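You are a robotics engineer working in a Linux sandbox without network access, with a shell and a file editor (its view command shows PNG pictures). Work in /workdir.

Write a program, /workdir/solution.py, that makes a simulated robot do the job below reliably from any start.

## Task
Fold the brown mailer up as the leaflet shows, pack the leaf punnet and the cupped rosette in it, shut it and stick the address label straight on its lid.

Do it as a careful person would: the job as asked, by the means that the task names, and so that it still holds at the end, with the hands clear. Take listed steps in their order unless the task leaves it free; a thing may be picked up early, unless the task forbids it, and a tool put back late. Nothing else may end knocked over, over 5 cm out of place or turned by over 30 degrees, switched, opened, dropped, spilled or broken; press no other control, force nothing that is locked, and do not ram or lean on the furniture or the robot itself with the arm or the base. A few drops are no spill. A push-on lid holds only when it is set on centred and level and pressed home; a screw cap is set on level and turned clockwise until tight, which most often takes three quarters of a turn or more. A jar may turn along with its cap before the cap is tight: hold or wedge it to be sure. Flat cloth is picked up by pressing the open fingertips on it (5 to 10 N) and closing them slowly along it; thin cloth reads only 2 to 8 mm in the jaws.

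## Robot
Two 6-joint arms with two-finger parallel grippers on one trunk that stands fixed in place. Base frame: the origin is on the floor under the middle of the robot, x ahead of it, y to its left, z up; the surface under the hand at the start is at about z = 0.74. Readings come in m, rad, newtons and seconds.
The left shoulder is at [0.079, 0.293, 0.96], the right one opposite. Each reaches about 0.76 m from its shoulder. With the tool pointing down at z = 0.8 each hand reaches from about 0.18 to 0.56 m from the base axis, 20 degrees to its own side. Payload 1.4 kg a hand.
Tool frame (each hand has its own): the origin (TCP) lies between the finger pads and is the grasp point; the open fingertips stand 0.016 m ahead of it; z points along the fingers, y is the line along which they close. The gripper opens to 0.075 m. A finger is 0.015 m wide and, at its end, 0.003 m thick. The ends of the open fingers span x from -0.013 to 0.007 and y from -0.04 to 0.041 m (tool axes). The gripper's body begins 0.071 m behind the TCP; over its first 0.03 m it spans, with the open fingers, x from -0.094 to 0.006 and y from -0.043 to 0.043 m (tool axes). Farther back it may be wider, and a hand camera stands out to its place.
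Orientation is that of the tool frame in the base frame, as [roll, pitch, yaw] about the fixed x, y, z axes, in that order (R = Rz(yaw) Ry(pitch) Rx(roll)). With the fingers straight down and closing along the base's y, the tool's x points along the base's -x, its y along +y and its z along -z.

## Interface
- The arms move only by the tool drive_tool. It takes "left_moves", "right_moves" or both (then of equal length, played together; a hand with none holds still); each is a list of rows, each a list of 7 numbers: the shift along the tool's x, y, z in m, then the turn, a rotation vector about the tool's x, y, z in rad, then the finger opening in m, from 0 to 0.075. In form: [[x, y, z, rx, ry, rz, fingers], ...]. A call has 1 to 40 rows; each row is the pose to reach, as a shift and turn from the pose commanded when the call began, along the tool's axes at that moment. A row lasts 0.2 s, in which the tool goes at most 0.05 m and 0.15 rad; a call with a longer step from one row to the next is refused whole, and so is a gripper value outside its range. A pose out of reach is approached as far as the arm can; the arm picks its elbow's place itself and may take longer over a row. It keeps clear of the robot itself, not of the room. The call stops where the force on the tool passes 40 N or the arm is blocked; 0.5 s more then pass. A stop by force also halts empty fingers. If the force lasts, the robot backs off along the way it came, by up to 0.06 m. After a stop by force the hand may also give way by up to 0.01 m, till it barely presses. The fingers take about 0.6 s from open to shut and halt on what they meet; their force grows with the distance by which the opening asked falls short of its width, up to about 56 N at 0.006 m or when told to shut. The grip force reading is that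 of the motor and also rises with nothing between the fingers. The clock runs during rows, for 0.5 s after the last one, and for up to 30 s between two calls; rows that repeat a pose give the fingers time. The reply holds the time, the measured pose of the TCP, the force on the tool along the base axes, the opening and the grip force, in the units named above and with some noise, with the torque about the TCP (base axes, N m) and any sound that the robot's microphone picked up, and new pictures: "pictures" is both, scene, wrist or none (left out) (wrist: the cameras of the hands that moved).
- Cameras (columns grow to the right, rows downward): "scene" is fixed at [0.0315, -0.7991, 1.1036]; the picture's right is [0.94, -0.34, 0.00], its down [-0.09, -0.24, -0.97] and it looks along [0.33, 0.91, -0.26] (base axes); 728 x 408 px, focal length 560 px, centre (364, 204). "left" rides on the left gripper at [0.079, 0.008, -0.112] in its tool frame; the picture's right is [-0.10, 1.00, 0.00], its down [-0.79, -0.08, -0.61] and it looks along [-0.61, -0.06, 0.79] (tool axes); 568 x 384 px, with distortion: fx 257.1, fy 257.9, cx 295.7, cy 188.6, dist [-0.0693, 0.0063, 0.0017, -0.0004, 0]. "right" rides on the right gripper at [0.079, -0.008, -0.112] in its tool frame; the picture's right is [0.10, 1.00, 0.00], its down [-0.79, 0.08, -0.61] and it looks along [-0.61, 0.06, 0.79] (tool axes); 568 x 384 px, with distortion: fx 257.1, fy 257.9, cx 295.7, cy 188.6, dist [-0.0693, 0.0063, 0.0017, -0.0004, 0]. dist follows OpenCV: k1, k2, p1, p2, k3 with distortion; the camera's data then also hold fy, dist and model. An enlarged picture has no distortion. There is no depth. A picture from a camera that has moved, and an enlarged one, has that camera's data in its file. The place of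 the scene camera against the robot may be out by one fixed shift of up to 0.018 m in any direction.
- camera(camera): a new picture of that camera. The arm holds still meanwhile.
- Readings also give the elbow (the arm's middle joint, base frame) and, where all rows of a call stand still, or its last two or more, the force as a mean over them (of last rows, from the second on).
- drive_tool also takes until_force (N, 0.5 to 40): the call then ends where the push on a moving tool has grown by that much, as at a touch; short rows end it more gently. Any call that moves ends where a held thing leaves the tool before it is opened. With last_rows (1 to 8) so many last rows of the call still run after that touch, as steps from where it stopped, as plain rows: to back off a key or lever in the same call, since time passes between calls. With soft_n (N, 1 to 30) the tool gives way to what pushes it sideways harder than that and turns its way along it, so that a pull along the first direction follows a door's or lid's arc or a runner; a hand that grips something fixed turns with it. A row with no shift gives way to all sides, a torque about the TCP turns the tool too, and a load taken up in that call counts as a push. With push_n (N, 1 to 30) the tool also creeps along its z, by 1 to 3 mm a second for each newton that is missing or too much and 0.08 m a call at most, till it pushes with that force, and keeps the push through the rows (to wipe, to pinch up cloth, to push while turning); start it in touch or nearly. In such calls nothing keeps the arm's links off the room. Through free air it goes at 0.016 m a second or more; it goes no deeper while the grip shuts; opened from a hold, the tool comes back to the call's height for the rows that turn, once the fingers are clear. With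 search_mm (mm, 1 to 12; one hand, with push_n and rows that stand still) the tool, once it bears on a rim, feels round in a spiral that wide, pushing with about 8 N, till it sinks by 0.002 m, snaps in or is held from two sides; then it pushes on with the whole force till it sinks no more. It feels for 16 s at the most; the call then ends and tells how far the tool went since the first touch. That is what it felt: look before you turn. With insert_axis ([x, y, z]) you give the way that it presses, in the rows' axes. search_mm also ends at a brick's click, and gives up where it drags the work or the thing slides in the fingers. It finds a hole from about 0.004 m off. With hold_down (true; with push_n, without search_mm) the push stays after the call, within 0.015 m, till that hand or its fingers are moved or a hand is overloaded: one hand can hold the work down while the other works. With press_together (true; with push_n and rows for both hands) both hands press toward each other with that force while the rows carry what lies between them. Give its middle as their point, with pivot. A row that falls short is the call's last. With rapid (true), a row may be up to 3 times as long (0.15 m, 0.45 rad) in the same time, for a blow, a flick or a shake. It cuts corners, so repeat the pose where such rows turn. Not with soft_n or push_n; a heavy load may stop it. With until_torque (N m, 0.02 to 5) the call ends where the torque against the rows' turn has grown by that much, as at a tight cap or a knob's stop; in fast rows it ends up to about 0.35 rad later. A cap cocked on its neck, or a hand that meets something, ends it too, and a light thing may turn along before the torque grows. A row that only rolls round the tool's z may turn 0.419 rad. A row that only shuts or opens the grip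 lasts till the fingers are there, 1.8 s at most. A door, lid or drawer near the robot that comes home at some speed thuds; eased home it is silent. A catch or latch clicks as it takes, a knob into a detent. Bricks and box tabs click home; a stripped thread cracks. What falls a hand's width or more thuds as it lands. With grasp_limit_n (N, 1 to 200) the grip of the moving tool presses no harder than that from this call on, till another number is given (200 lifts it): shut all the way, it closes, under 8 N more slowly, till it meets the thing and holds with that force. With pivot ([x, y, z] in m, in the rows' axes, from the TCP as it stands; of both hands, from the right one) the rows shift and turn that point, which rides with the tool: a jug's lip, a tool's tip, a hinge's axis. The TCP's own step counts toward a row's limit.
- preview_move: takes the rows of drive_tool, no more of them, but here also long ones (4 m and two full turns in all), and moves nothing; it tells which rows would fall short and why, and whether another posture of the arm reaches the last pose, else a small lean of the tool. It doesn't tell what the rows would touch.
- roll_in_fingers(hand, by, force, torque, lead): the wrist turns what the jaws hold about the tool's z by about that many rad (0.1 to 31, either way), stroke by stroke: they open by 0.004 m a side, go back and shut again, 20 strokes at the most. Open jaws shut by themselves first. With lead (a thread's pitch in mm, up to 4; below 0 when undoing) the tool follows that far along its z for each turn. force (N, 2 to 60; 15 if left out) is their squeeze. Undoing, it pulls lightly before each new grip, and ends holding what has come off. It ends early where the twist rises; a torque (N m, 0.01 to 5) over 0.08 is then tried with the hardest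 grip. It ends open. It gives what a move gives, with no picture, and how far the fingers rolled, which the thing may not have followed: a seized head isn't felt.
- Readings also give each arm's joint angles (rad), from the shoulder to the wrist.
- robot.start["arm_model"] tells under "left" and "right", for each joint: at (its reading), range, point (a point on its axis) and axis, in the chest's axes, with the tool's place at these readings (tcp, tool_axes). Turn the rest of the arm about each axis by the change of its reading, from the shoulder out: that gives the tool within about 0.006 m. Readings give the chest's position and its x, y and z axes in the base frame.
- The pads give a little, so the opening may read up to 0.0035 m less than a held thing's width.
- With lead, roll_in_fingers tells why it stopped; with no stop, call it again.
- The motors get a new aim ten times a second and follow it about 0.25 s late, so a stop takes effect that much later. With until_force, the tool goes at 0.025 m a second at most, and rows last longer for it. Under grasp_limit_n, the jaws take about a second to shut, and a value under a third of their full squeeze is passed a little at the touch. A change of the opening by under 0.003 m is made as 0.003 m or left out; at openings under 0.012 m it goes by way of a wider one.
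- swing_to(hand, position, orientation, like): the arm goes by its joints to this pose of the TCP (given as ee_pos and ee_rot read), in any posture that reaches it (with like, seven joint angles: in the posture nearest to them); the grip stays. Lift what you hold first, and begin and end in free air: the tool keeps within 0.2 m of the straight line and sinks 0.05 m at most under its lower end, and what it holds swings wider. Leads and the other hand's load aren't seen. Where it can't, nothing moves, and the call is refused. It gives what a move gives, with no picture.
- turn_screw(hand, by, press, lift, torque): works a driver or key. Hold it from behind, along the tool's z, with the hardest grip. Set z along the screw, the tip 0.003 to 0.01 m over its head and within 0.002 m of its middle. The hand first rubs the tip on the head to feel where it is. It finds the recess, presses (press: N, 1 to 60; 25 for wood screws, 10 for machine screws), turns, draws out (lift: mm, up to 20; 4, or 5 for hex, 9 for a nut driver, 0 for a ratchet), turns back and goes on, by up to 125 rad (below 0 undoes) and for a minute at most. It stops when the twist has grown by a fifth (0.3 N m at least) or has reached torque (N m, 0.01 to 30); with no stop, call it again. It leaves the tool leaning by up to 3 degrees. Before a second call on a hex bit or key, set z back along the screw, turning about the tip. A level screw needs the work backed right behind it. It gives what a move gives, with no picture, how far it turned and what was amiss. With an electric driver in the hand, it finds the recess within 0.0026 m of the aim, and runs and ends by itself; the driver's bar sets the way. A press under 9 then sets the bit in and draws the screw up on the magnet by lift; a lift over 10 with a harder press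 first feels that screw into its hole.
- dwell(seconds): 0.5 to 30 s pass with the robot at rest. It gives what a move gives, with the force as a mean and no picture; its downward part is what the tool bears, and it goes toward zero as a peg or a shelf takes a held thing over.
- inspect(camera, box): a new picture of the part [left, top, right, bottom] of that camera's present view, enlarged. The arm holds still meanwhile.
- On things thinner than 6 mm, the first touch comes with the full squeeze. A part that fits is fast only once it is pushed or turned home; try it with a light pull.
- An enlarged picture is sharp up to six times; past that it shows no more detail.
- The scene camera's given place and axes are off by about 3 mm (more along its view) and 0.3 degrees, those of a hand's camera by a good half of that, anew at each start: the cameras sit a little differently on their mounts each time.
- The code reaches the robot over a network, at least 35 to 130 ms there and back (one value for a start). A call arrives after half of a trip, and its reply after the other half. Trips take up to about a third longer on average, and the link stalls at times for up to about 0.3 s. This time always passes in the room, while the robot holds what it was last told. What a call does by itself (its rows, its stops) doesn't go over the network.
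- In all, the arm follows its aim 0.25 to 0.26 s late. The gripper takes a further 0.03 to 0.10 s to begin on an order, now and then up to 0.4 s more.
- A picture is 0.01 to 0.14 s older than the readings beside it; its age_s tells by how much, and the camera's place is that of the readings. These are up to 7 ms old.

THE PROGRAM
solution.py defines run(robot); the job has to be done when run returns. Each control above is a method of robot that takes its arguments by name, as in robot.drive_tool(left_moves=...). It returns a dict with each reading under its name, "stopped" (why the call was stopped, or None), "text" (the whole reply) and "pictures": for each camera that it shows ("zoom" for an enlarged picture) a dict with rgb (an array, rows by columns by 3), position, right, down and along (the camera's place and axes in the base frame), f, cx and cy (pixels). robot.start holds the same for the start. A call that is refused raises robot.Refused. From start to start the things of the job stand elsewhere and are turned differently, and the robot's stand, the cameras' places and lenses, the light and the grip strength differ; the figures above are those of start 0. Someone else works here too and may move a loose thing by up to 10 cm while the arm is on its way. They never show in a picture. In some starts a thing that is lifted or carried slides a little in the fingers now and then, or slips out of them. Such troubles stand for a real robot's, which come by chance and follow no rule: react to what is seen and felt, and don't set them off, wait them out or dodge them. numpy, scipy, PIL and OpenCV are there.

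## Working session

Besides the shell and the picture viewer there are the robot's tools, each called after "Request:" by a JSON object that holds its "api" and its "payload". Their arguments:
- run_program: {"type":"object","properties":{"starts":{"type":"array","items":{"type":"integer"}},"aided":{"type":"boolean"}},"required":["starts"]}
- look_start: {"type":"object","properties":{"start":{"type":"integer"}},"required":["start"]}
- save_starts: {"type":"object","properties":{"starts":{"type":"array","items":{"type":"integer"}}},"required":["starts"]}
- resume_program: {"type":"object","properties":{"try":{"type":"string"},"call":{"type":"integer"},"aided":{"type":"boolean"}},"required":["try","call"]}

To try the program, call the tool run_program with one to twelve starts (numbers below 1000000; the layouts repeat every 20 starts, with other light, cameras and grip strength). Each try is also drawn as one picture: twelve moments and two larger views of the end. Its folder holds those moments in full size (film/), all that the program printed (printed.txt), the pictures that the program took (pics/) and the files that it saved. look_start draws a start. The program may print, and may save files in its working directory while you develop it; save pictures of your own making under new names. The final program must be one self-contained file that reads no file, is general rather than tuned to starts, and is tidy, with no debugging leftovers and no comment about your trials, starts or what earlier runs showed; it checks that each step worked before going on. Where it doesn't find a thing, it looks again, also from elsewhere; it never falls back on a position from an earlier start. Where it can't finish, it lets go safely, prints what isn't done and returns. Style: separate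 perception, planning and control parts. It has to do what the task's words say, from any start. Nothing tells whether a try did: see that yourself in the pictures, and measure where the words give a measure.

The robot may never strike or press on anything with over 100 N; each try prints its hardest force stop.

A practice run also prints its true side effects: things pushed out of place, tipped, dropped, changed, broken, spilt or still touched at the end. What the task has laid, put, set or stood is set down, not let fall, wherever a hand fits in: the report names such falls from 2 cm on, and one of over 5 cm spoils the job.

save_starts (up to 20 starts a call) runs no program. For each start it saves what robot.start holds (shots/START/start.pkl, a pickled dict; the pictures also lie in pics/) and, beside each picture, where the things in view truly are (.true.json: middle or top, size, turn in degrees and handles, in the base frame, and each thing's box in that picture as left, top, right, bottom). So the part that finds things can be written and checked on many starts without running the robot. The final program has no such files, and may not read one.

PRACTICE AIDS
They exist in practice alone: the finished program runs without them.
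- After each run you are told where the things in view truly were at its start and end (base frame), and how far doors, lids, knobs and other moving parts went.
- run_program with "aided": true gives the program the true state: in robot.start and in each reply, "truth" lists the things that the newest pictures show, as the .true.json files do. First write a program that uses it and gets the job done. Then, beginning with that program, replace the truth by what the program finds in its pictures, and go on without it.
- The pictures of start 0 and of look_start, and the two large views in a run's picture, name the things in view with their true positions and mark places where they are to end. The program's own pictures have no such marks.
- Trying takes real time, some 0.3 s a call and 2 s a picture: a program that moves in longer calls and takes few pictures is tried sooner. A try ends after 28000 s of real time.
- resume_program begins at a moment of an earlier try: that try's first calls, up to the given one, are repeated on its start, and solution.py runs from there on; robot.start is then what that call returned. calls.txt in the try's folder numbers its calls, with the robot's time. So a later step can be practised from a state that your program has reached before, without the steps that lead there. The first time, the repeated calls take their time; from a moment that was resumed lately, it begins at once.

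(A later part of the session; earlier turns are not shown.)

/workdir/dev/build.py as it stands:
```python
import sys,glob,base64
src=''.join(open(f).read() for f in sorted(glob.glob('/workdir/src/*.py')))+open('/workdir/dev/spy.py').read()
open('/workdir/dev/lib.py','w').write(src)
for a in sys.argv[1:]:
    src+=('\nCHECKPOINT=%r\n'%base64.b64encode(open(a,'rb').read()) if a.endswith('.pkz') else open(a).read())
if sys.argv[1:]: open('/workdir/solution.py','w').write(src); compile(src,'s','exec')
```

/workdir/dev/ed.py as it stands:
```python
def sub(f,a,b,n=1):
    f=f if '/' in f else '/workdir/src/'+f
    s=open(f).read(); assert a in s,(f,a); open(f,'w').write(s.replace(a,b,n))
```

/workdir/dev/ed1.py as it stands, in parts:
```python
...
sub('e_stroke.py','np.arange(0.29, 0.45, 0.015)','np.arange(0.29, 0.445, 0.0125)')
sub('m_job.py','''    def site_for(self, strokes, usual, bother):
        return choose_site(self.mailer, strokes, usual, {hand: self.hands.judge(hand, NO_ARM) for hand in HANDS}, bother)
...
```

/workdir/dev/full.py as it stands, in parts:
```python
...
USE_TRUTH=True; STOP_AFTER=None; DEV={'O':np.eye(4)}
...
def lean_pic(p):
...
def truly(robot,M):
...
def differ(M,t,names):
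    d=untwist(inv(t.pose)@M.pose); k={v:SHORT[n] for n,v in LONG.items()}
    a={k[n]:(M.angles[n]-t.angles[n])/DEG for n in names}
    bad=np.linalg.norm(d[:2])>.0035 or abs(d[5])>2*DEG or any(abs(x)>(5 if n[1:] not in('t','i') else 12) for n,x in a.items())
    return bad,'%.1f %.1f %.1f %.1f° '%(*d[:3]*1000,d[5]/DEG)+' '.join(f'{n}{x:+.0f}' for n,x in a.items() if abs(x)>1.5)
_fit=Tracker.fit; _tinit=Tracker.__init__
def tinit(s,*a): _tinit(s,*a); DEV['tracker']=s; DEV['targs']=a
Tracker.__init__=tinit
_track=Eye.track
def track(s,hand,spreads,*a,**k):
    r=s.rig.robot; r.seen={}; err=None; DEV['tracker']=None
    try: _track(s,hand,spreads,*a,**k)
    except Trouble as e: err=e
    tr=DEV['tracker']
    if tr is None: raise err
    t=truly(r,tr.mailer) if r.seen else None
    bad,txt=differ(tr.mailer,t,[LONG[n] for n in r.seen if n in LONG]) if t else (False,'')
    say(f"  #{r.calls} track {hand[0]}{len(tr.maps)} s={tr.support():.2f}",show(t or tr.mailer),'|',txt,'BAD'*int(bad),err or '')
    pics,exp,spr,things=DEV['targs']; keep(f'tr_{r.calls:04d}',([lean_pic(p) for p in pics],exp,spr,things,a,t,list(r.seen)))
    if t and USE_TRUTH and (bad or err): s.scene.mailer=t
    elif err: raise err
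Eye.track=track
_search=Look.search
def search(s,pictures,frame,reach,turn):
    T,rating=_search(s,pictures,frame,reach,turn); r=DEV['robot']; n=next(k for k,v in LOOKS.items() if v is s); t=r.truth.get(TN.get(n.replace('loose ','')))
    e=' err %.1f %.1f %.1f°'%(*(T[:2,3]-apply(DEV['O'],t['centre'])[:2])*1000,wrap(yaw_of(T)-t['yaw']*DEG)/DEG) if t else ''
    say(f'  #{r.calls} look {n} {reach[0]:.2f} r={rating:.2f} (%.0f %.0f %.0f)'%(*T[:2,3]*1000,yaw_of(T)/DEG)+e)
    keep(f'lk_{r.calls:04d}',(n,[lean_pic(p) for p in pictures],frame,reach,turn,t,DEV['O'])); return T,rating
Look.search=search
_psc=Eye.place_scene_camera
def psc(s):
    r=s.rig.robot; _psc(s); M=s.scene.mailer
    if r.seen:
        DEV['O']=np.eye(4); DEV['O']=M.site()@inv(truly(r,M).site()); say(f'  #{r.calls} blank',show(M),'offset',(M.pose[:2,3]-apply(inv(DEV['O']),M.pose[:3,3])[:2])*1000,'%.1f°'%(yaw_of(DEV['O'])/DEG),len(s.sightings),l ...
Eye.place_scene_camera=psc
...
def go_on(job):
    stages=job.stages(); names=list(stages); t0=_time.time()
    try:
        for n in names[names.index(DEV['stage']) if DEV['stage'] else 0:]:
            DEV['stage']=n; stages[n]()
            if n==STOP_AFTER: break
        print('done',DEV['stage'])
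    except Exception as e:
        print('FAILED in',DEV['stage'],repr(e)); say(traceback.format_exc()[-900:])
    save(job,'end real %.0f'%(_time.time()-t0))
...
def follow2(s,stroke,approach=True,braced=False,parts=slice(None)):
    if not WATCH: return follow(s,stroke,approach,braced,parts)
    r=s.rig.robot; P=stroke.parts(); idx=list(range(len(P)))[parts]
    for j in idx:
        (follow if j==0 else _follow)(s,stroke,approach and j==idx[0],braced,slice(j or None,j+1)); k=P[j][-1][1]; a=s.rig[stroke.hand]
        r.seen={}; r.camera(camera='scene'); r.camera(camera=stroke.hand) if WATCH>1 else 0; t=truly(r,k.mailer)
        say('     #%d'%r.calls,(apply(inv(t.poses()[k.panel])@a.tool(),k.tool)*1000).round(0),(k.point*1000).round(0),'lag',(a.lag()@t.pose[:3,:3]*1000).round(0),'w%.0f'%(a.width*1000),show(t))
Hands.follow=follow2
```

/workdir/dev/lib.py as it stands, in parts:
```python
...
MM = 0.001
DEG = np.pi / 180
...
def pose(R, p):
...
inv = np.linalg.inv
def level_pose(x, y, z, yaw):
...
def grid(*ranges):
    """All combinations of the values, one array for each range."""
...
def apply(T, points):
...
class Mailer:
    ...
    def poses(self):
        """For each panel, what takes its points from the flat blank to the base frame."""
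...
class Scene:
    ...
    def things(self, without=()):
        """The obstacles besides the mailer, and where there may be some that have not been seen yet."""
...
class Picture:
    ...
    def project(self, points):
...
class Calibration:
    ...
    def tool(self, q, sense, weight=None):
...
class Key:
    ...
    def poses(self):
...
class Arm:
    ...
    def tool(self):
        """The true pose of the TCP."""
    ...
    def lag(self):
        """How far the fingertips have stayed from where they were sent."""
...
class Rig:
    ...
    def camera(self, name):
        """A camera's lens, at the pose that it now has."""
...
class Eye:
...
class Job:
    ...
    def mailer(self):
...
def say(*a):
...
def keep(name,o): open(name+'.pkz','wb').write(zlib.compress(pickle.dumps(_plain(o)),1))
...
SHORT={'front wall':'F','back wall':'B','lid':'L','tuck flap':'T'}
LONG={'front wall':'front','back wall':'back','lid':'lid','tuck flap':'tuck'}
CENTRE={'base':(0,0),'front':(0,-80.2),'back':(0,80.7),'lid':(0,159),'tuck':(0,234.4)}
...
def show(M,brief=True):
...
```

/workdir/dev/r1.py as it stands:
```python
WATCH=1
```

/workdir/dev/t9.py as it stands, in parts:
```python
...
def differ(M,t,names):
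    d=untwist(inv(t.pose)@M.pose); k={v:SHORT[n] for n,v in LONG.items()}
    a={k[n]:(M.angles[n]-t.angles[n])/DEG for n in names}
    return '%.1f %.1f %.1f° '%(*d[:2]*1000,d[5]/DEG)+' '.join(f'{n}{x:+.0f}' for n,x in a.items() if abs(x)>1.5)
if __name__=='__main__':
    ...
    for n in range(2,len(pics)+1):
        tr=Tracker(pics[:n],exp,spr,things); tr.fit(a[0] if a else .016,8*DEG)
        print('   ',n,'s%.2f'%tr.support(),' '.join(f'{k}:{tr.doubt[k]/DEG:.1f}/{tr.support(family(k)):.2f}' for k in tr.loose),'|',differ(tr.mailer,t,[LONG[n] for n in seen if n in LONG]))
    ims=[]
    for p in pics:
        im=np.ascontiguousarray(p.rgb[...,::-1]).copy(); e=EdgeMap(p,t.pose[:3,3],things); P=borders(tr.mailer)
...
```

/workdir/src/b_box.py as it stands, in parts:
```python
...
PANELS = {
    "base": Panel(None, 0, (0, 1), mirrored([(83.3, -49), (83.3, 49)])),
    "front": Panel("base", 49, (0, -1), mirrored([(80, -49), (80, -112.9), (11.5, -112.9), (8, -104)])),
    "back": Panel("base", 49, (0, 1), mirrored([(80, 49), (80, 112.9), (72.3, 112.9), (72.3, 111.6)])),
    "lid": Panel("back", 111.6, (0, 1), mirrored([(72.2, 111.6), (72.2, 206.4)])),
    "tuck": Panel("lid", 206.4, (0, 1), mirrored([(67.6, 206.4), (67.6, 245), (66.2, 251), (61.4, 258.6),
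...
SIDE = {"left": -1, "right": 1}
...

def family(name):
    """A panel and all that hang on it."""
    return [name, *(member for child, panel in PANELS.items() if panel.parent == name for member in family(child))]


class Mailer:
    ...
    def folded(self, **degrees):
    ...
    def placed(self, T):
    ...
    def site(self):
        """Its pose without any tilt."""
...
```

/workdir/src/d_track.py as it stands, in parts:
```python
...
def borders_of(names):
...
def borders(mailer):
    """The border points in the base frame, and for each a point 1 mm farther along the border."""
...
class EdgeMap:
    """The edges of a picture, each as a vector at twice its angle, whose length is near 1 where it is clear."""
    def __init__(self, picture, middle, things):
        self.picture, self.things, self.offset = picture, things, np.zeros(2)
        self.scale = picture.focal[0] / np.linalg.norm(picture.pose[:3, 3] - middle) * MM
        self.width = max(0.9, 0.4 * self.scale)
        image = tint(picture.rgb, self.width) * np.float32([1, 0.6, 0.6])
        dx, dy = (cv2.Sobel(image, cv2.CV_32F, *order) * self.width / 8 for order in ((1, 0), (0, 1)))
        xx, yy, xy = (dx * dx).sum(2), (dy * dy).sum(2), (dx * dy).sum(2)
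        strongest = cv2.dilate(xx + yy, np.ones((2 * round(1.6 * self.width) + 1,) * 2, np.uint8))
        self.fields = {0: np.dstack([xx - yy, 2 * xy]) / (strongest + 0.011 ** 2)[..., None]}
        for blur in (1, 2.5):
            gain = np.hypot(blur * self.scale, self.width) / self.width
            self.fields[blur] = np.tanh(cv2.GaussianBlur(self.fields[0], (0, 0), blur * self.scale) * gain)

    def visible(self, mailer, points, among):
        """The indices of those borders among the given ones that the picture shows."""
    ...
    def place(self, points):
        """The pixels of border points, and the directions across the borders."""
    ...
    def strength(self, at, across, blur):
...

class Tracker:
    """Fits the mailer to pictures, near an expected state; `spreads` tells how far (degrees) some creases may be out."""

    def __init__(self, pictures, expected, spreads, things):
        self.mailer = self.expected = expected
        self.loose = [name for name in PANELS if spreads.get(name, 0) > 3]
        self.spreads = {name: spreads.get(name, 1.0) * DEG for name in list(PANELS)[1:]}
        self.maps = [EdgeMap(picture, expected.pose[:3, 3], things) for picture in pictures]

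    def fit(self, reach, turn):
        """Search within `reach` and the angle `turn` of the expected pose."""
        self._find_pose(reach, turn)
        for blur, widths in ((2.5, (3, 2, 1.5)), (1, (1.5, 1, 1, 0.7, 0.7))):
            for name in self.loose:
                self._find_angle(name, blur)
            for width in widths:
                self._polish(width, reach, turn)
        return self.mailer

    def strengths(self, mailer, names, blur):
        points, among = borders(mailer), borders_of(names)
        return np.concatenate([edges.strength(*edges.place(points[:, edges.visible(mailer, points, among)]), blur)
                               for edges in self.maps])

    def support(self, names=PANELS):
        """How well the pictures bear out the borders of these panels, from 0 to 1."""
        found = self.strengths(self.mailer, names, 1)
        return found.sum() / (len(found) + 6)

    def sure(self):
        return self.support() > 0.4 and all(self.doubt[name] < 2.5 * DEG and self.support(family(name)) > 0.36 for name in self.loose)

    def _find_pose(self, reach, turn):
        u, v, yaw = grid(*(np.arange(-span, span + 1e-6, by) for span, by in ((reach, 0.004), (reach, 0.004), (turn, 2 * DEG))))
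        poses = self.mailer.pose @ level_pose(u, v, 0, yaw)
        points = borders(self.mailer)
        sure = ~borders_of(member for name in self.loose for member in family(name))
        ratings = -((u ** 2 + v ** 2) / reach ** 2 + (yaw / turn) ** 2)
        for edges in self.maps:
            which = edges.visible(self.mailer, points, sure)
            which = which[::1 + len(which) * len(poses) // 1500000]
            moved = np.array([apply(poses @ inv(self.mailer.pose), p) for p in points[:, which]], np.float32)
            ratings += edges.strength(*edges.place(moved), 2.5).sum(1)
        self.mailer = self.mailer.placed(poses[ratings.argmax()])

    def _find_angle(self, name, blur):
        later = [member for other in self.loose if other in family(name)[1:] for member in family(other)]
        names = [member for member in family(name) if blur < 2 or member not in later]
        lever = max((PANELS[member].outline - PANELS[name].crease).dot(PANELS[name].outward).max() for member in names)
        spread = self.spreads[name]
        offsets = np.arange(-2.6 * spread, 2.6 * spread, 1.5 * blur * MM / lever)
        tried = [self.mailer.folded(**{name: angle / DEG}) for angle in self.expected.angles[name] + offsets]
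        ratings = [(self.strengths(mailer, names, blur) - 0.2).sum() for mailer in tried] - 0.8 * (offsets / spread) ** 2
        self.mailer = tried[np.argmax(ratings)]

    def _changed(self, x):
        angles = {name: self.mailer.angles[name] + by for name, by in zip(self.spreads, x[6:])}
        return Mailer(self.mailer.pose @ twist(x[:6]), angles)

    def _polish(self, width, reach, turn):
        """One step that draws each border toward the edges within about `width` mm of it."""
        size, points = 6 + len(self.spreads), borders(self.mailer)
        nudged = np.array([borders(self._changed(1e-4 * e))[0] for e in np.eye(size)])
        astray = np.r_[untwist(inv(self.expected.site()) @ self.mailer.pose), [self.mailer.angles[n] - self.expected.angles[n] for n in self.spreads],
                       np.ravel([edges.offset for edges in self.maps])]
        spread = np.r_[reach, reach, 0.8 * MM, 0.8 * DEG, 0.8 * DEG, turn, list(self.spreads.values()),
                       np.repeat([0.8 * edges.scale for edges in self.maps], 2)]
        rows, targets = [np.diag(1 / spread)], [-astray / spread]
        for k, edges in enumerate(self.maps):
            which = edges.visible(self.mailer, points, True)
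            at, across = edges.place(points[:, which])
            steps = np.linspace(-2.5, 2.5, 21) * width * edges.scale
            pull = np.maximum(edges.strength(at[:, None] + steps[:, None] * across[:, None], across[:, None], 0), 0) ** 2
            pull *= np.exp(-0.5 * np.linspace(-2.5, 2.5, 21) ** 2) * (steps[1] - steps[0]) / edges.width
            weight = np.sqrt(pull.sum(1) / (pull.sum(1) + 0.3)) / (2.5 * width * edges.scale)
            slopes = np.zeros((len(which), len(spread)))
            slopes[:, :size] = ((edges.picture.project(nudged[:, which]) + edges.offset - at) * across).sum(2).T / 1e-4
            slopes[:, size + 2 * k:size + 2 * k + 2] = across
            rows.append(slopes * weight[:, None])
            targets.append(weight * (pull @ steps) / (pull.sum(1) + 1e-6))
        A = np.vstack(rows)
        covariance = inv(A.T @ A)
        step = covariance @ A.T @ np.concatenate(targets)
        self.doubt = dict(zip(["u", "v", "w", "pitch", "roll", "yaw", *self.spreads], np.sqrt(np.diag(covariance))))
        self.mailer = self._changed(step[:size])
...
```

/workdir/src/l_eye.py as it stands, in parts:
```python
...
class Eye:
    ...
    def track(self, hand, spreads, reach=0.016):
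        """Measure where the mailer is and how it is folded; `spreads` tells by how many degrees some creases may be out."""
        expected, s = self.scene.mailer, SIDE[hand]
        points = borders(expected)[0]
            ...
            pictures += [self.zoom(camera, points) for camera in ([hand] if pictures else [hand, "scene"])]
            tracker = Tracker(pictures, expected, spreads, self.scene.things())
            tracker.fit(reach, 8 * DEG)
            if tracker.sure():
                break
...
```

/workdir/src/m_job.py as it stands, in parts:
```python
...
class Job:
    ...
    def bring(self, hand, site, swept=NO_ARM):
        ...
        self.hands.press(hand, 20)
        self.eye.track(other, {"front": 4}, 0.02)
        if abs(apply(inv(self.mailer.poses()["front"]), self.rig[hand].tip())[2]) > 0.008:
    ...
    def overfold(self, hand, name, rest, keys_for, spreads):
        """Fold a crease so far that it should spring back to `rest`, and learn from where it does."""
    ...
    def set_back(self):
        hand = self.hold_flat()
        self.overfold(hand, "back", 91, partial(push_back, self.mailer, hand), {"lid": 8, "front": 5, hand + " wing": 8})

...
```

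```bash
cd /workdir/dev; python3 - <<'E'
s=open('../src/d_track.py').read()
a=s.index('class Tracker:'); b=s.index('    def _changed(self, x):')
s=s[:a]+'''class Tracker:
    """Fits the mailer to pictures, near an expected state; `spreads` tells how far (degrees) some creases may be out."""

    def __init__(self, pictures, expected, spreads, things):
        self.mailer = self.expected = expected
        self.loose = [name for name in CREASES if spreads.get(name, 0) > 3]
        self.spreads = {name: spreads.get(name, 1.0) * DEG for name in CREASES}
        self.maps = [EdgeMap(picture, expected.pose[:3, 3], things) for picture in pictures]

    def fit(self, reach, turn):
        """Search within `reach` and the angle `turn` of the expected pose; tell the best fit."""
        self.reach, self.turn = reach, turn
        self._find_pose()
        best = self._with_angles(self.loose)
        for name in CREASES:
            if best.refuted(name) and best.support() > 0.2:
                trial = copy.copy(best)
                trial.spreads, trial.loose = best.spreads | {name: 50 * DEG}, [*best.loose, name]
                trial = trial._with_angles([member for member in family(name) if member in trial.loose])
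                if trial.rating() > best.rating() + 3 and max(trial.support([name]), trial.support(family(name))) > 0.27:
                    best = trial
        return best

    def strengths(self, mailer, names, blur):
        points, among = borders(mailer), borders_of(names)
        return np.concatenate([edges.strength(*edges.place(points[:, edges.visible(mailer, points, among)]), blur)
                               for edges in self.maps])

    def rating(self):
        return (self.strengths(self.mailer, PANELS, 1) - 0.2).sum()

    def support(self, names=PANELS):
        """How well the pictures bear out the borders of these panels, from 0 to 1."""
        found = self.strengths(self.mailer, names, 1)
        return found.sum() / (len(found) + 6)

    def refuted(self, name):
        """Whether the borders of a panel should show in the pictures, but do not."""
        return any((0.25 - self.strengths(self.mailer, names, 1)).sum() > 1.5 for names in ([name], family(name)))

    def sure(self):
        return (self.support() > 0.4 and not any(map(self.refuted, CREASES))
                and all(self.doubt[name] < 2.5 * DEG and self.support(family(name)) > 0.28 for name in self.loose))

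    def _find_pose(self):
        points = borders(self.mailer)
        firm = ~borders_of(member for name in self.loose for member in family(name)) | borders_of(["base"])
        reach, turn = self.reach, self.turn
        for blur in [5] * (reach > 0.03) + [2.5]:
            u, v, yaw = grid(*(np.arange(-span, span + 1e-6, by * blur) for span, by in ((reach, 1.6 * MM), (reach, 1.6 * MM), (turn, 0.8 * DEG))))
            moves = self.mailer.site() @ level_pose(u, v, 0, yaw) @ inv(self.mailer.site())
            ratings = -((u ** 2 + v ** 2) / reach ** 2 + (yaw / turn) ** 2)
            for edges in self.maps:
                which = edges.visible(self.mailer, points, firm)
                for part in np.array_split(which[::1 + len(which) // 240], 1 + len(moves) // 3000):
                    ratings += edges.strength(*edges.place(np.array([apply(moves, p) for p in points[:, part]], np.float32)), blur).sum(1)
            self.mailer = self.mailer.placed(moves[ratings.argmax()] @ self.mailer.pose)
            points, reach, turn = borders(self.mailer), 0.012, 6 * DEG

    def _with_angles(self, names):
        """The better of two fits: each crease is first told by its own panel, or by all that hang on it."""
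        trials = [copy.copy(self) for _ in range(1 + any(PANELS[name].parent in names for name in names))]
        for trial, apart in zip(trials, ([], names)):
            for blur, widths, others in ((2.5, (3, 2, 1.5), apart), (1, (1.5, 1, 1, 0.7, 0.7), [])):
                for name in names:
                    trial._find_angle(name, blur, others)
                for width in widths:
                    trial._polish(width)
        return max(trials, key=Tracker.rating)

    def _find_angle(self, name, blur, others):
        later = [member for other in others if other in family(name)[1:] for member in family(other)]
        names = [member for member in family(name) if member not in later]
        lever = max((PANELS[member].outline - PANELS[name].crease).dot(PANELS[name].outward).max() for member in names)
        spread = self.spreads[name]
        middle, span = (self.expected.angles[name], 2.6 * spread) if blur > 2 else (self.mailer.angles[name], min(spread, 12 * DEG))
        angles = middle + np.arange(-span, span, 1.5 * blur * MM / lever)
        tried = [self.mailer.folded(**{name: angle / DEG}) for angle in np.unique(np.clip(angles, -70 * DEG, 165 * DEG))]
        self.mailer = max(tried, key=lambda mailer: (self.strengths(mailer, names, blur) - 0.2).sum()
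                          - 0.8 * ((mailer.angles[name] - self.expected.angles[name]) / spread) ** 2)

'''+s[b:]
s=s.replace('def _polish(self, width, reach, turn):','def _polish(self, width):').replace('np.r_[reach, reach, 0.8 * MM, 0.8 * DEG, 0.8 * DEG, turn,','np.r_[self.reach, self.reach, 0.8 * MM, 0.8 * DEG, 0.8 * DEG, self.turn,')
s=s.replace('inv(self.expected.site()) @ self.mailer.pose','inv(self.expected.pose) @ self.mailer.pose').replace('for blur in (1, 2.5):','for blur in (1, 2.5, 5):')
open('../src/d_track.py','w').write(s)
from ed import sub
sub('b_box.py','''

def family(name):''','''CREASES = list(PANELS)[1:]


def family(name):''')
sub('l_eye.py','''            tracker = Tracker(pictures, expected, spreads, self.scene.things())
            tracker.fit(reach, 8 * DEG)
''','''            tracker = Tracker(pictures, expected, spreads, self.scene.things()).fit(reach, 8 * DEG)
''')
sub('l_eye.py','expected, s = self.scene.mailer, SIDE[hand]','expected, s = self.scene.mailer.placed(self.scene.mailer.site()), SIDE[hand]')
t=open('t9.py').read()
t=t.replace("tr=Tracker(pics[:n],exp,spr,things); tr.fit(a[0] if a else .016,8*DEG)","t0=time.time(); tr=Tracker(pics[:n],exp.placed(exp.site()),spr,things).fit(a[0] if a else .016,8*DEG)")
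t=t.replace("""print('   ',n,'s%.2f'%tr.support(),' '.join(f'{k}:{tr.doubt[k]/DEG:.1f}/{tr.support(family(k)):.2f}' for k in tr.loose),'|',""","""print('   ',n,'%.0fs s%.2f'%(time.time()-t0,tr.support()),'SURE' if tr.sure() else [k for k in CREASES if tr.refuted(k)]+[f'{k}:{tr.doubt[k]/DEG:.1f}/{tr.support(family(k)):.2f}' for k in tr.loose if tr.doubt[k]>2.5*DEG or tr.support(family(k))<.28],show(tr.mailer).split('(')[0],'|',""")
t=t.replace("if n in LONG]))\n","if n in LONG]))\n        if tr.sure(): break\n")
open('t9.py','w').write(t)
E
python3 build.py; export OMP_NUM_THREADS=1; python3 t9.py ../runs/103_start0/tr_0[12]*.pkz > /tmp/a.txt & python3 t9.py ../runs/103_start0/tr_03*.pkz ../runs/099_start0/tr_02*.pkz ../runs/097_start0/tr_01[126]*.pkz > /tmp/b.txt; wait; cat /tmp/a.txt /tmp/b.txt | cut -c1-210
```

```text
103_start0/tr_0142.pkz B=30 (322 16 0 -93.4)
    2 1s s0.61 SURE B=32  | 0.6 1.1 0.0° B+2
103_start0/tr_0175.pkz F=50 B=26 (324 18 0 -94.5)
    2 2s s0.54 SURE F=51 B=28  | 1.1 -0.1 0.2° L-2
103_start0/tr_0208.pkz F=50 B=89 L=7 rbe=-14 (323 18 0 -94.4)
    2 2s s0.53 SURE F=51 B=88 L=8 lbe=-14  | 1.1 -0.3 0.2° rbe+14
103_start0/tr_0221.pkz F=86 B=86 L=6 rbe=-14 (307 28 0 -95.0)
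    2 1s s0.56 SURE F=81 B=85 L=7 rbe=-14  | -0.9 -1.7 0.7° F-5
103_start0/tr_0228.pkz F=88 B=85 L=6 rbe=-14 (375 -37 0 -82.5)
    2 1s s0.54 SURE F=89 B=86 L=6 rbe=-14  | 0.4 0.8 0.3° 
103_start0/tr_0246.pkz F=88 B=86 L=6 lbe=81 rbe=-14 (377 -39 -0 -82.6)
    2 2s s0.57 SURE F=87 B=87 L=7 lbe=-6 rbe=-14  | 0.0 -0.1 -0.0° 
103_start0/tr_0263.pkz F=88 B=54 L=5 lbe=-8 rbe=-8 (380 -41 0 -84.2)
    2 4s s0.53 ['left back ear:1.0/0.18'] F=87 B=53 L=6 lbe=86 rbe=-13  | -0.5 0.5 -0.1° rbe-5 lbe+94
    3 5s s0.55 SURE F=85 B=53 L=6 lbe=-6 rbe=-13  | 0.3 0.1 -0.0° F-3 rbe-5 lbe+2
103_start0/tr_0282.pkz F=89 B=71 L=4 lbe=36 lw=-34 rbe=-10 (386 -53 0 -86.7)
    2 2s s0.56 SURE F=88 B=69 L=6 lbe=38 lw=68 rbe=-8  | 0.3 1.3 -0.2° rbe+2 B-2 L+2 T+2 lw+102 lbe+2
103_start0/tr_0295.pkz F=89 B=71 L=5 lbe=103 lw=-34 rbe=-10 (387 -53 0 -86.6)
    2 1s s0.54 SURE F=88 B=72 L=4 lbe=104 lw=-34 rbe=-10  | 0.1 0.8 0.2° 
103_start0/tr_0308.pkz F=89 B=70 L=5 lfe=96 lbe=103 lw=-34 rbe=-10 (387 -53 0 -86.4)
    2 1s s0.54 SURE F=88 B=71 L=4 lfe=96 lbe=103 lw=-34 rbe=-10  | 1.1 0.8 0.2° 
103_start0/tr_0345.pkz F=89 B=70 L=5 lo=43 lt=46 li=64 lfe=88 lbe=84 lw=-34 rbe=-10 (385 -60 0 -85.5)
    2 4s s0.48 ['left top:3.3/0.45', 'left inner:3.1/0.32'] F=89 B=71 L=5 lo=40 lt=64 lbe=103 lw=-34 rfe=-3 rbe=-10  | 0.5 2.0 -0.1° li+27 lbe+20 lt+18 lfe+7
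    3 6s s0.52 SURE F=86 B=70 L=5 lo=42 lt=46 li=64 lfe=96 lbe=103 lw=-34 rbe=-10  | 0.2 0.2 0.2° F-2 lbe+20 lfe+7
103_start0/tr_0380.pkz F=89 B=69 L=4 lo=19 lt=46 li=63 lfe=92 lbe=88 lw=-34 rbe=-10 (383 -57 0 -85.3)
    2 2s s0.46 ['left outer:0.4/0.27', 'left top:5.6/0.29', 'left inner:5.8/0.24'] F=89 B=68 L=5 lt=109 li=106 lw=-34 rbe=-10  | 0.2 1.0 -0.1° L+2 lbe-4 li+43 lfe-4
    3 5s s0.51 ['left top:4.5/0.60', 'left inner:4.3/0.60'] F=89 B=68 L=5 lo=19 lt=47 li=61 lfe=89 lbe=84 lw=-33 rbe=-10  | 0.9 0.1 0.1° L+2 lbe-4 li-2 lfe-3
    4 7s s0.52 SURE F=88 B=68 L=5 lo=19 lt=50 li=58 lfe=89 lbe=84 lw=-33 rbe=-10  | 0.1 0.7 0.2° lbe-4 li-5 lfe-3
099_start0/tr_0222.pkz F=53 B=42 rw=-14 (302 -14 -0 -88.1)
    2 2s s0.47 SURE F=51 B=45 rw=8  | 0.3 1.6 0.4° rw+22 F-2 B+3 L-3
099_start0/tr_0256.pkz F=53 B=42 L=4 rw=-19 (282 -15 -0 -82.3)
    2 2s s0.49 SURE F=52 B=47 lw=4 rw=-14  | 2.5 0.4 -0.1° rw+5 B+4 L-6 lw+3 T-2
099_start0/tr_0289.pkz F=53 B=102 L=13 rbe=-29 rw=-54 (283 -15 0 -82.4)
    2 2s s0.52 SURE F=53 B=102 L=13 rw=-56  | 0.4 -0.4 0.3° rbe+29
097_start0/tr_0112.pkz B=19 L=5 rw=31 (289 -17 0 -105.5)
    2 2s s0.61 SURE B=21 L=4 rw=27  | -0.7 0.8 0.0° rw-5 L-2
097_start0/tr_0124.pkz B=19 L=5 rw=31 (289 -17 0 -105.5)
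    2 5s s0.53 SURE B=20 L=4 lbe=75 rbe=28 rw=31  | -0.2 0.4 0.1° rbe+28 lbe+75
097_start0/tr_0129.pkz B=19 L=5 rw=31 (289 -17 0 -105.5)
    2 0s s0.58 SURE B=19 L=5 rw=31  | 0.2 0.1 0.2° 
097_start0/tr_0168.pkz B=21 L=6 rw=38 (289 -18 0 -105.6)
    2 5s s0.51 SURE B=22 L=6 lbe=75 rbe=28 rw=37  | 0.1 0.4 0.1° rbe+27 lbe+76
```

```bash
cd /workdir/dev; python3 - <<'E'
from ed import sub
sub('d_track.py','''        return (self.support() > 0.4 and not any(map(self.refuted, CREASES))
''','''        """Whether the fit needs no further picture. One side view alone can mistake a panel for its mirror image."""
        surprise = max(max(self.spreads[name] / 3, abs(self.mailer.angles[name] - self.expected.angles[name])) for name in CREASES)
        return (self.support() > 0.4 and not any(map(self.refuted, CREASES)) and (surprise < 9 * DEG or len(self.maps) > 2)
''')
sub('m_job.py','''        self.overfold(hand, "back", 91, partial(push_back, self.mailer, hand), {"lid": 8, "front": 5, hand + " wing": 8})''',
'''        self.overfold(hand, "back", 92, partial(push_back, self.mailer, hand), dict.fromkeys(family("back")[1:], 10) | {"front": 5})''')
sub('m_job.py','''        self.eye.track(other, {"front": 4}, 0.02)''','''        self.eye.track(other, {"front": 4, "back": 4, other + " back ear": 10}, 0.02)''')
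s=open('full.py').read()
a=s.index('_fit=Tracker.fit'); b=s.index('Eye.track=track')
s=s[:a]+'''_fit=Tracker.fit; _tinit=Tracker.__init__
def tinit(s,*a): _tinit(s,*a); DEV['targs']=a
def tfit(s,*a): DEV['tracker']=t=_fit(s,*a); DEV['fargs']=a; return t
Tracker.__init__=tinit; Tracker.fit=tfit
def complete(rig,hand,M,names,most=2):
    r=rig.robot; tried=set()
    for n in names:
        for cam in (hand,'scene'):
            if most and n not in [LONG.get(k) for k in r.seen] and 'truth' in r.start:
                c=rig.camera(cam); at=c.project(apply(M.poses()[n],np.r_[CENTRE[n],0]*MM))
                if 0<at[0]<c.width and 0<at[1]<c.height:
                    at=np.clip(at,[50,34],[c.width-50,c.height-34]); r.inspect(camera=cam,box=[int(x) for x in (*(at-[50,34]),*(at+[50,34]))]); most-=1
def shown(M,r):
    seen={SHORT[n] for n in r.seen if n in SHORT}; return re.sub(r'(\\w+)=',lambda m:m[1]+('=' if m[1] in seen else '?'),show(M))
_track=Eye.track
def track(s,hand,spreads,*a,**k):
    r=s.rig.robot; r.seen={}; err=None; DEV['tracker']=None
    try: _track(s,hand,spreads,*a,**k)
    except Trouble as e: err=e
    tr=DEV['tracker']
    if tr is None: raise err
    complete(s.rig,hand,tr.mailer,tr.loose)
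    t=truly(r,tr.mailer) if r.seen else None
    bad,txt=differ(tr.mailer,t,[LONG[n] for n in r.seen if n in LONG]) if t else (False,'')
    say(f"  #{r.calls} track {hand[0]}{len(tr.maps)} s={tr.support():.2f}",shown(t,r) if t else show(tr.mailer),'|',txt,'BAD'*int(bad),err or '')
    pics,exp,spr,things=DEV['targs']; keep(f'tr_{r.calls:04d}',([lean_pic(p) for p in pics],exp,spr,things,DEV['fargs'],t,list(r.seen)))
    if t and USE_TRUTH and (bad or err): s.scene.mailer=t
    elif err: raise err
'''+s[b:]
s=s.replace("r.seen={}; r.camera(camera='scene'); r.camera(camera=stroke.hand) if WATCH>1 else 0; t=truly(r,k.mailer)","r.seen={}; complete(s.rig,stroke.hand,k.mailer,[k.panel if k.panel!='base' else 'front']); r.camera(camera='scene') if WATCH>1 or not r.seen else 0; t=truly(r,k.mailer)")
s=s.replace("""        say('     #%d'%r.calls,(apply(inv(t.poses()[k.panel])@a.tool(),k.tool)*1000).round(0),(k.point*1000).round(0),'lag',(a.lag()@t.pose[:3,:3]*1000).round(0),'w%.0f'%(a.width*1000),show(t))""",
"""        f3=lambda v:'%.0f,%.0f,%.0f'%tuple(v*1000); say('     #%d'%r.calls,f3(apply(inv(t.poses()[k.panel])@a.tool(),k.tool)),'/',f3(k.point),'lag',f3(a.lag()@t.pose[:3,:3]),'w%.0f'%(a.width*1000),shown(t,r))""")
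s=s.replace("bad=np.linalg.norm(d[:2])>.0035 or abs(d[5])>2*DEG or any(abs(x)>(5 if n[1:] not in('t','i') else 12) for n,x in a.items())","bad=np.linalg.norm(d[:2])>.004 or abs(d[5])>2*DEG or any(abs(x)>(7 if n[1:] not in('t','i') else 14) for n,x in a.items())")
s=s.replace("if abs(x)>1.5)","if abs(x)>2.5)").replace("say(traceback.format_exc()[-900:])","say(traceback.format_exc()[-900:] if not isinstance(e,Trouble) else '')")
open('full.py','w').write(s)
t=open('t9.py').read().replace(".fit(a[0] if a else .016,8*DEG)",".fit(*(a if len(a)==2 else (a[0] if a else .016,8*DEG)))"); open('t9.py','w').write(t)
E
echo "USE_TRUTH=False" > r1.py; python3 build.py full.py r1.py
```

```text
(no output)
```

Request:
{"api": "run_program", "payload": {"starts": [1,2,3], "aided": true}}

```text
start 1: the program ran to its end; ended at 267 s after 96 calls; force stops 0; side effects: none; picture: runs/104_start1/film.png
truly, at the start (base frame, m): brown mailer middle [0.282, -0.097, 0.741], turned -84.0 degrees; leaf punnet middle [0.357, 0.23, 0.76], turned -59.0 degrees; brown mailer inside top [0.286, -0.096, 0.743], turned -84.0 degrees; cupped rosette middle [0.442, 0.282, 0.763], turned -59.0 degrees; address label middle [0.419, -0.427, 0.815], turned -106.0 degrees; brown mailer right back ear middle [0.371, -0.189, 0.741], turned to 0.0 degrees (shut 90.0, open 0.0); brown mailer right outer wall middle [0.294, -0.211, 0.741], turned to -0.0 degrees (shut 90.0, open 0.0); brown mailer left inner wall middle [0.264, 0.086, 0.741], turned to -0.0 degrees (shut 90.0, open 0.0); brown mailer right wall top middle [0.298, -0.246, 0.741], turned to -0.0 degrees (shut 90.0, open 0.0); brown mailer left wall top middle [0.267, 0.052, 0.741], turned to -0.0 degrees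 (shut 90.0, open 0.0); brown mailer back wall middle [0.363, -0.088, 0.741], turned to -0.0 degrees (shut 90.0, open 0.0); brown mailer right inner wall middle [0.301, -0.28, 0.741], turned to -0.0 degrees (shut 90.0, open 0.0); brown mailer right lid wing middle [0.45, -0.175, 0.741], turned to 0.0 degrees (shut 90.0, open 0.0); brown mailer left outer wall middle [0.271, 0.018, 0.741], turned to -0.0 degrees (shut 90.0, open 0.0); brown mailer left back ear middle [0.351, 0.012, 0.741], turned to 0.0 degrees (shut 90.0, open 0.0); brown mailer right front ear middle [0.214, -0.206, 0.741], turned to -0.0 degrees (shut 90.0, open 0.0)
truly, at the end (base frame, m): brown mailer middle [0.282, -0.097, 0.741], turned -84.0 degrees; leaf punnet middle [0.357, 0.23, 0.76], turned -59.0 degrees; brown mailer inside top [0.286, -0.096, 0.743], turned -84.0 degrees; cupped rosette middle [0.442, 0.282, 0.763], turned -59.0 degrees; address label middle [0.419, -0.427, 0.815], turned -106.0 degrees; brown mailer left lid wing middle [0.431, 0.014, 0.741], turned to 0.0 degrees (shut 90.0, open 0.0); brown mailer left back ear middle [0.351, 0.012, 0.741], turned to 0.0 degrees (shut 90.0, open 0.0); brown mailer lid middle [0.441, -0.08, 0.741], turned to -0.0 degrees (shut 90.0, open 0.0); brown mailer back wall middle [0.363, -0.088, 0.741], turned to -0.0 degrees (shut 90.0, open 0.0); brown mailer tuck flap middle [0.516, -0.073, 0.741], turned to -0.0 degrees (shut 90.0, open 0.0); brown mailer left outer wall middle [0.271, 0.018, 0.741], turned to -0.0 degrees (shut 90.0, open 0.0); small brown potting board middle [0.4, 0.256, 0.746], turned -59.0 degrees; brown mailer left wall top middle [0.267, 0.052, 0.741], turned to -0.0 degrees (shut 90.0, open 0.0); brown mailer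 right lid wing middle [0.45, -0.175, 0.741], turned to 0.0 degrees (shut 90.0, open 0.0); brown mailer right back ear middle [0.371, -0.189, 0.741], turned to 0.0 degrees (shut 90.0, open 0.0); brown mailer left inner wall middle [0.264, 0.086, 0.741], turned to -0.0 degrees (shut 90.0, open 0.0)
truly, parts that move: brown mailer right back ear turns from 90 (shut) to 0 (open) degrees: 0 at the start, 0 to 0 on the way, 0 at the end; brown mailer right outer wall turns from 90 (shut) to 0 (open) degrees: -0 at the start, -0 to -0 on the way, -0 at the end; brown mailer left inner wall turns from 90 (shut) to 0 (open) degrees: -0 at the start, -0 to -0 on the way, -0 at the end; brown mailer right wall top turns from 90 (shut) to 0 (open) degrees: -0 at the start, -0 to -0 on the way, -0 at the end; brown mailer left wall top turns from 90 (shut) to 0 (open) degrees: -0 at the start, -0 to -0 on the way, -0 at the end; brown mailer back wall turns from 90 (shut) to 0 (open) degrees: -0 at the start, -0 to -0 on the way, -0 at the end; brown mailer right inner wall turns from 90 (shut) to 0 (open) degrees: -0 at the start, -0 to -0 on the way, -0 at the end; brown mailer right lid wing turns from 90 (shut) to 0 (open) degrees: 0 at the start, 0 to 0 on the way, 0 at the end
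FAILED in finding the things Trouble('the board was not found')

start 2: the program ran to its end; ended at 724 s after 252 calls; force stops 0; side effects: post box front is still touched; post box left side is still touched; post box left inner is still touched; picture: runs/104_start2/film.png
truly, at the start (base frame, m): brown mailer middle [0.344, 0.043, 0.741], turned -61.0 degrees; leaf punnet middle [0.445, 0.315, 0.76], turned 88.0 degrees; brown mailer inside top [0.347, 0.045, 0.743], turned -61.0 degrees; cupped rosette middle [0.345, 0.32, 0.763], turned 88.0 degrees; address label middle [0.473, -0.264, 0.815], turned -121.0 degrees; brown mailer front wall middle [0.273, 0.005, 0.741], turned to 0.0 degrees (shut 90.0, open 0.0); brown mailer left inner wall middle [0.255, 0.204, 0.741], turned to -0.0 degrees (shut 90.0, open 0.0); brown mailer left back ear middle [0.364, 0.17, 0.741], turned to 0.0 degrees (shut 90.0, open 0.0); brown mailer right front ear middle [0.323, -0.084, 0.741], turned to -0.0 degrees (shut 90.0, open 0.0); brown mailer left wall top middle [0.272, 0.174, 0.741], turned to -0.0 degrees (shut 90.0, open 0.0); brown mailer left outer wall middle [0.288, 0.144, 0.741], turned to -0.0 degrees (shut 90.0, open 0.0); small brown potting board middle [0.395, 0.317, 0.746], turned 88.0 degrees; brown mailer left lid wing middle [0.437, 0.203, 0.741], turned to 0.0 degrees (shut 90.0, open 0.0); brown mailer left front ear middle [0.226, 0.094, 0.741], turned to -0.0 degrees (shut 90.0, open 0.0); brown mailer right outer wall middle [0.399, -0.058, 0.741], turned to -0.0 degrees (shut 90.0, open 0.0); brown mailer right wall top middle [0.416, -0.088, 0.741], turned to -0.0 degrees (shut 90.0, open 0.0)
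truly, at the end (base frame, m): brown mailer middle [0.355, -0.09, 0.742], turned -90.0 degrees; leaf punnet middle [0.445, 0.315, 0.76], turned 88.0 degrees; brown mailer inside top [0.359, -0.09, 0.743], turned -90.0 degrees; cupped rosette middle [0.345, 0.32, 0.763], turned 88.0 degrees; address label middle [0.473, -0.264, 0.815], turned -121.0 degrees; brown mailer left front ear middle [0.327, -0.01, 0.772], turned to 89.2 degrees (shut 90.0, open 0.0); brown mailer left wall top middle [0.356, -0.008, 0.805], turned to 80.7 degrees (shut 90.0, open 0.0); brown mailer left inner wall middle [0.356, -0.028, 0.78], turned to 67.3 degrees (shut 90.0, open 0.0); brown mailer left outer wall middle [0.356, -0.006, 0.773], turned to 87.8 degrees (shut 90.0, open 0.0); brown mailer right front ear middle [0.304, -0.191, 0.771], turned to -1.4 degrees (shut 90.0, open 0.0); brown mailer left back ear middle [0.386, -0.01, 0.773], turned to 89.1 degrees (shut 90.0, open 0.0); brown mailer front wall middle [0.305, -0.09, 0.773], turned to 87.7 degrees (shut 90.0, open 0.0); brown mailer right outer wall middle [0.354, -0.205, 0.742], turned to 0.7 degrees (shut 90.0, open 0.0); brown mailer left lid wing middle [0.409, 0.004, 0.851], turned to -1.0 degrees (shut 90.0, open 0.0); brown mailer back wall middle [0.407, -0.091, 0.773], turned to 85.9 degrees (shut 90.0, open 0.0); brown mailer right wall top middle [0.354, -0.24, 0.742], turned to -0.0 degrees (shut 90.0, open 0.0)
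truly, parts that move: brown mailer front wall turns from 90 (shut) to 0 (open) degrees: 0 at the start, 0 to 95.5 on the way, 87.7 at the end; brown mailer left inner wall turns from 90 (shut) to 0 (open) degrees: -0 at the start, -0 to 79.5 on the way, 67.3 at the end; brown mailer left back ear turns from 90 (shut) to 0 (open) degrees: 0 at the start, -29.2 to 154.9 on the way, 89.1 at the end; brown mailer right front ear turns from 90 (shut) to 0 (open) degrees: -0 at the start, -5.8 to -0 on the way, -1.4 at the end; brown mailer left wall top turns from 90 (shut) to 0 (open) degrees: -0 at the start, -0 to 98.3 on the way, 80.7 at the end; brown mailer left outer wall turns from 90 (shut) to 0 (open) degrees: -0 at the start, -0 to 90.5 on the way, 87.8 at the end; brown mailer left lid wing turns from 90 (shut) to 0 (open) degrees: 0 at the start, -4.7 to 11.9 on the way, -1 at the end; brown mailer left front ear turns from 90 (shut) to 0 (open) degrees: -0 at the start, -1.4 to 172 on the way, 89.2 at the end
the left wall: a move was stopped: None; looking again
FAILED in folding the sides Trouble('a move was stopped: None')

start 3: the program ran to its end; ended at 840 s after 303 calls; force stops 0; side effects: post box flap is still touched; picture: runs/104_start3/film.png
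truly, at the start (base frame, m): brown mailer middle [0.401, -0.031, 0.741], turned -115.0 degrees; leaf punnet middle [0.506, 0.306, 0.76], turned 120.0 degrees; brown mailer inside top [0.405, -0.033, 0.743], turned -115.0 degrees; cupped rosette middle [0.419, 0.256, 0.763], turned 120.0 degrees; address label middle [0.467, -0.353, 0.815], turned -100.0 degrees; brown mailer right front ear middle [0.287, -0.089, 0.741], turned to -0.0 degrees (shut 90.0, open 0.0); brown mailer right outer wall middle [0.352, -0.135, 0.741], turned to -0.0 degrees (shut 90.0, open 0.0); brown mailer right wall top middle [0.337, -0.167, 0.741], turned to -0.0 degrees (shut 90.0, open 0.0); brown mailer right inner wall middle [0.323, -0.198, 0.741], turned to -0.0 degrees (shut 90.0, open 0.0); brown mailer front wall middle [0.329, 0.003, 0.741], turned to 0.0 degrees (shut 90.0, open 0.0); brown mailer right back ear middle [0.43, -0.157, 0.741], turned to 0.0 degrees (shut 90.0, open 0.0); brown mailer back wall middle [0.474, -0.066, 0.741], turned to -0.0 degrees (shut 90.0, open 0.0); brown mailer left front ear middle [0.373, 0.094, 0.741], turned to -0.0 degrees (shut 90.0, open 0.0); brown mailer right lid wing middle [0.505, -0.185, 0.741], turned to 0.0 degrees (shut 90.0, open 0.0); brown mailer left outer wall middle [0.45, 0.073, 0.741], turned to -0.0 degrees (shut 90.0, open 0.0); brown mailer left wall top middle [0.465, 0.104, 0.741], turned to -0.0 degrees (shut 90.0, open 0.0)
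truly, at the end (base frame, m): brown mailer middle [0.297, 0.035, 0.741], turned -57.0 degrees; leaf punnet middle [0.502, 0.31, 0.76], turned 115.0 degrees; brown mailer inside top [0.301, 0.037, 0.743], turned -57.0 degrees; cupped rosette middle [0.412, 0.267, 0.763], turned 115.0 degrees; address label middle [0.467, -0.353, 0.815], turned -100.0 degrees; brown mailer tuck flap middle [0.312, 0.044, 0.923], turned to 3.3 degrees (shut 90.0, open 0.0); brown mailer right lid wing middle [0.38, -0.024, 0.85], turned to 1.2 degrees (shut 90.0, open 0.0); brown mailer lid middle [0.328, 0.055, 0.851], turned to 13.2 degrees (shut 90.0, open 0.0); brown mailer right back ear middle [0.397, -0.02, 0.772], turned to -13.2 degrees (shut 90.0, open 0.0); brown mailer back wall middle [0.338, 0.062, 0.773], turned to 90.8 degrees (shut 90.0, open 0.0); brown mailer left lid wing middle [0.277, 0.135, 0.85], turned to -1.5 degrees (shut 90.0, open 0.0); brown mailer right outer wall middle [0.36, -0.061, 0.742], turned to 0.0 degrees (shut 90.0, open 0.0); brown mailer right front ear middle [0.292, -0.09, 0.759], turned to -0.0 degrees (shut 90.0, open 0.0); brown mailer front wall middle [0.236, -0.005, 0.76], turned to 36.8 degrees (shut 90.0, open 0.0); brown mailer left inner wall middle [0.241, 0.122, 0.804], turned to 61.1 degrees (shut 90.0, open 0.0); brown mailer right wall top middle [0.379, -0.09, 0.742], turned to -0.0 degrees (shut 90.0, open 0.0)
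truly, parts that move: brown mailer right front ear turns from 90 (shut) to 0 (open) degrees: -0 at the start, -3.1 to -0 on the way, -0 at the end; brown mailer right outer wall turns from 90 (shut) to 0 (open) degrees: -0 at the start, -0.1 to 3.2 on the way, 0 at the end; brown mailer right wall top turns from 90 (shut) to 0 (open) degrees: -0 at the start, -0 to -0 on the way, -0 at the end; brown mailer right inner wall turns from 90 (shut) to 0 (open) degrees: -0 at the start, -0 to -0 on the way, -0 at the end; brown mailer front wall turns from 90 (shut) to 0 (open) degrees: 0 at the start, 0 to 98.6 on the way, 36.8 at the end; brown mailer right back ear turns from 90 (shut) to 0 (open) degrees: 0 at the start, -28.6 to 0.1 on the way, -13.2 at the end; brown mailer back wall turns from 90 (shut) to 0 (open) degrees: -0 at the start, -0 to 148.5 on the way, 90.8 at the end; brown mailer left front ear turns from 90 (shut) to 0 (open) degrees: -0 at the start, -3.3 to 156.2 on the way, 73.7 at the end
the right back ear fold: the mailer is not where it was expected; looking again
FAILED in folding the sides Trouble('the mailer is not where it was expected')
```

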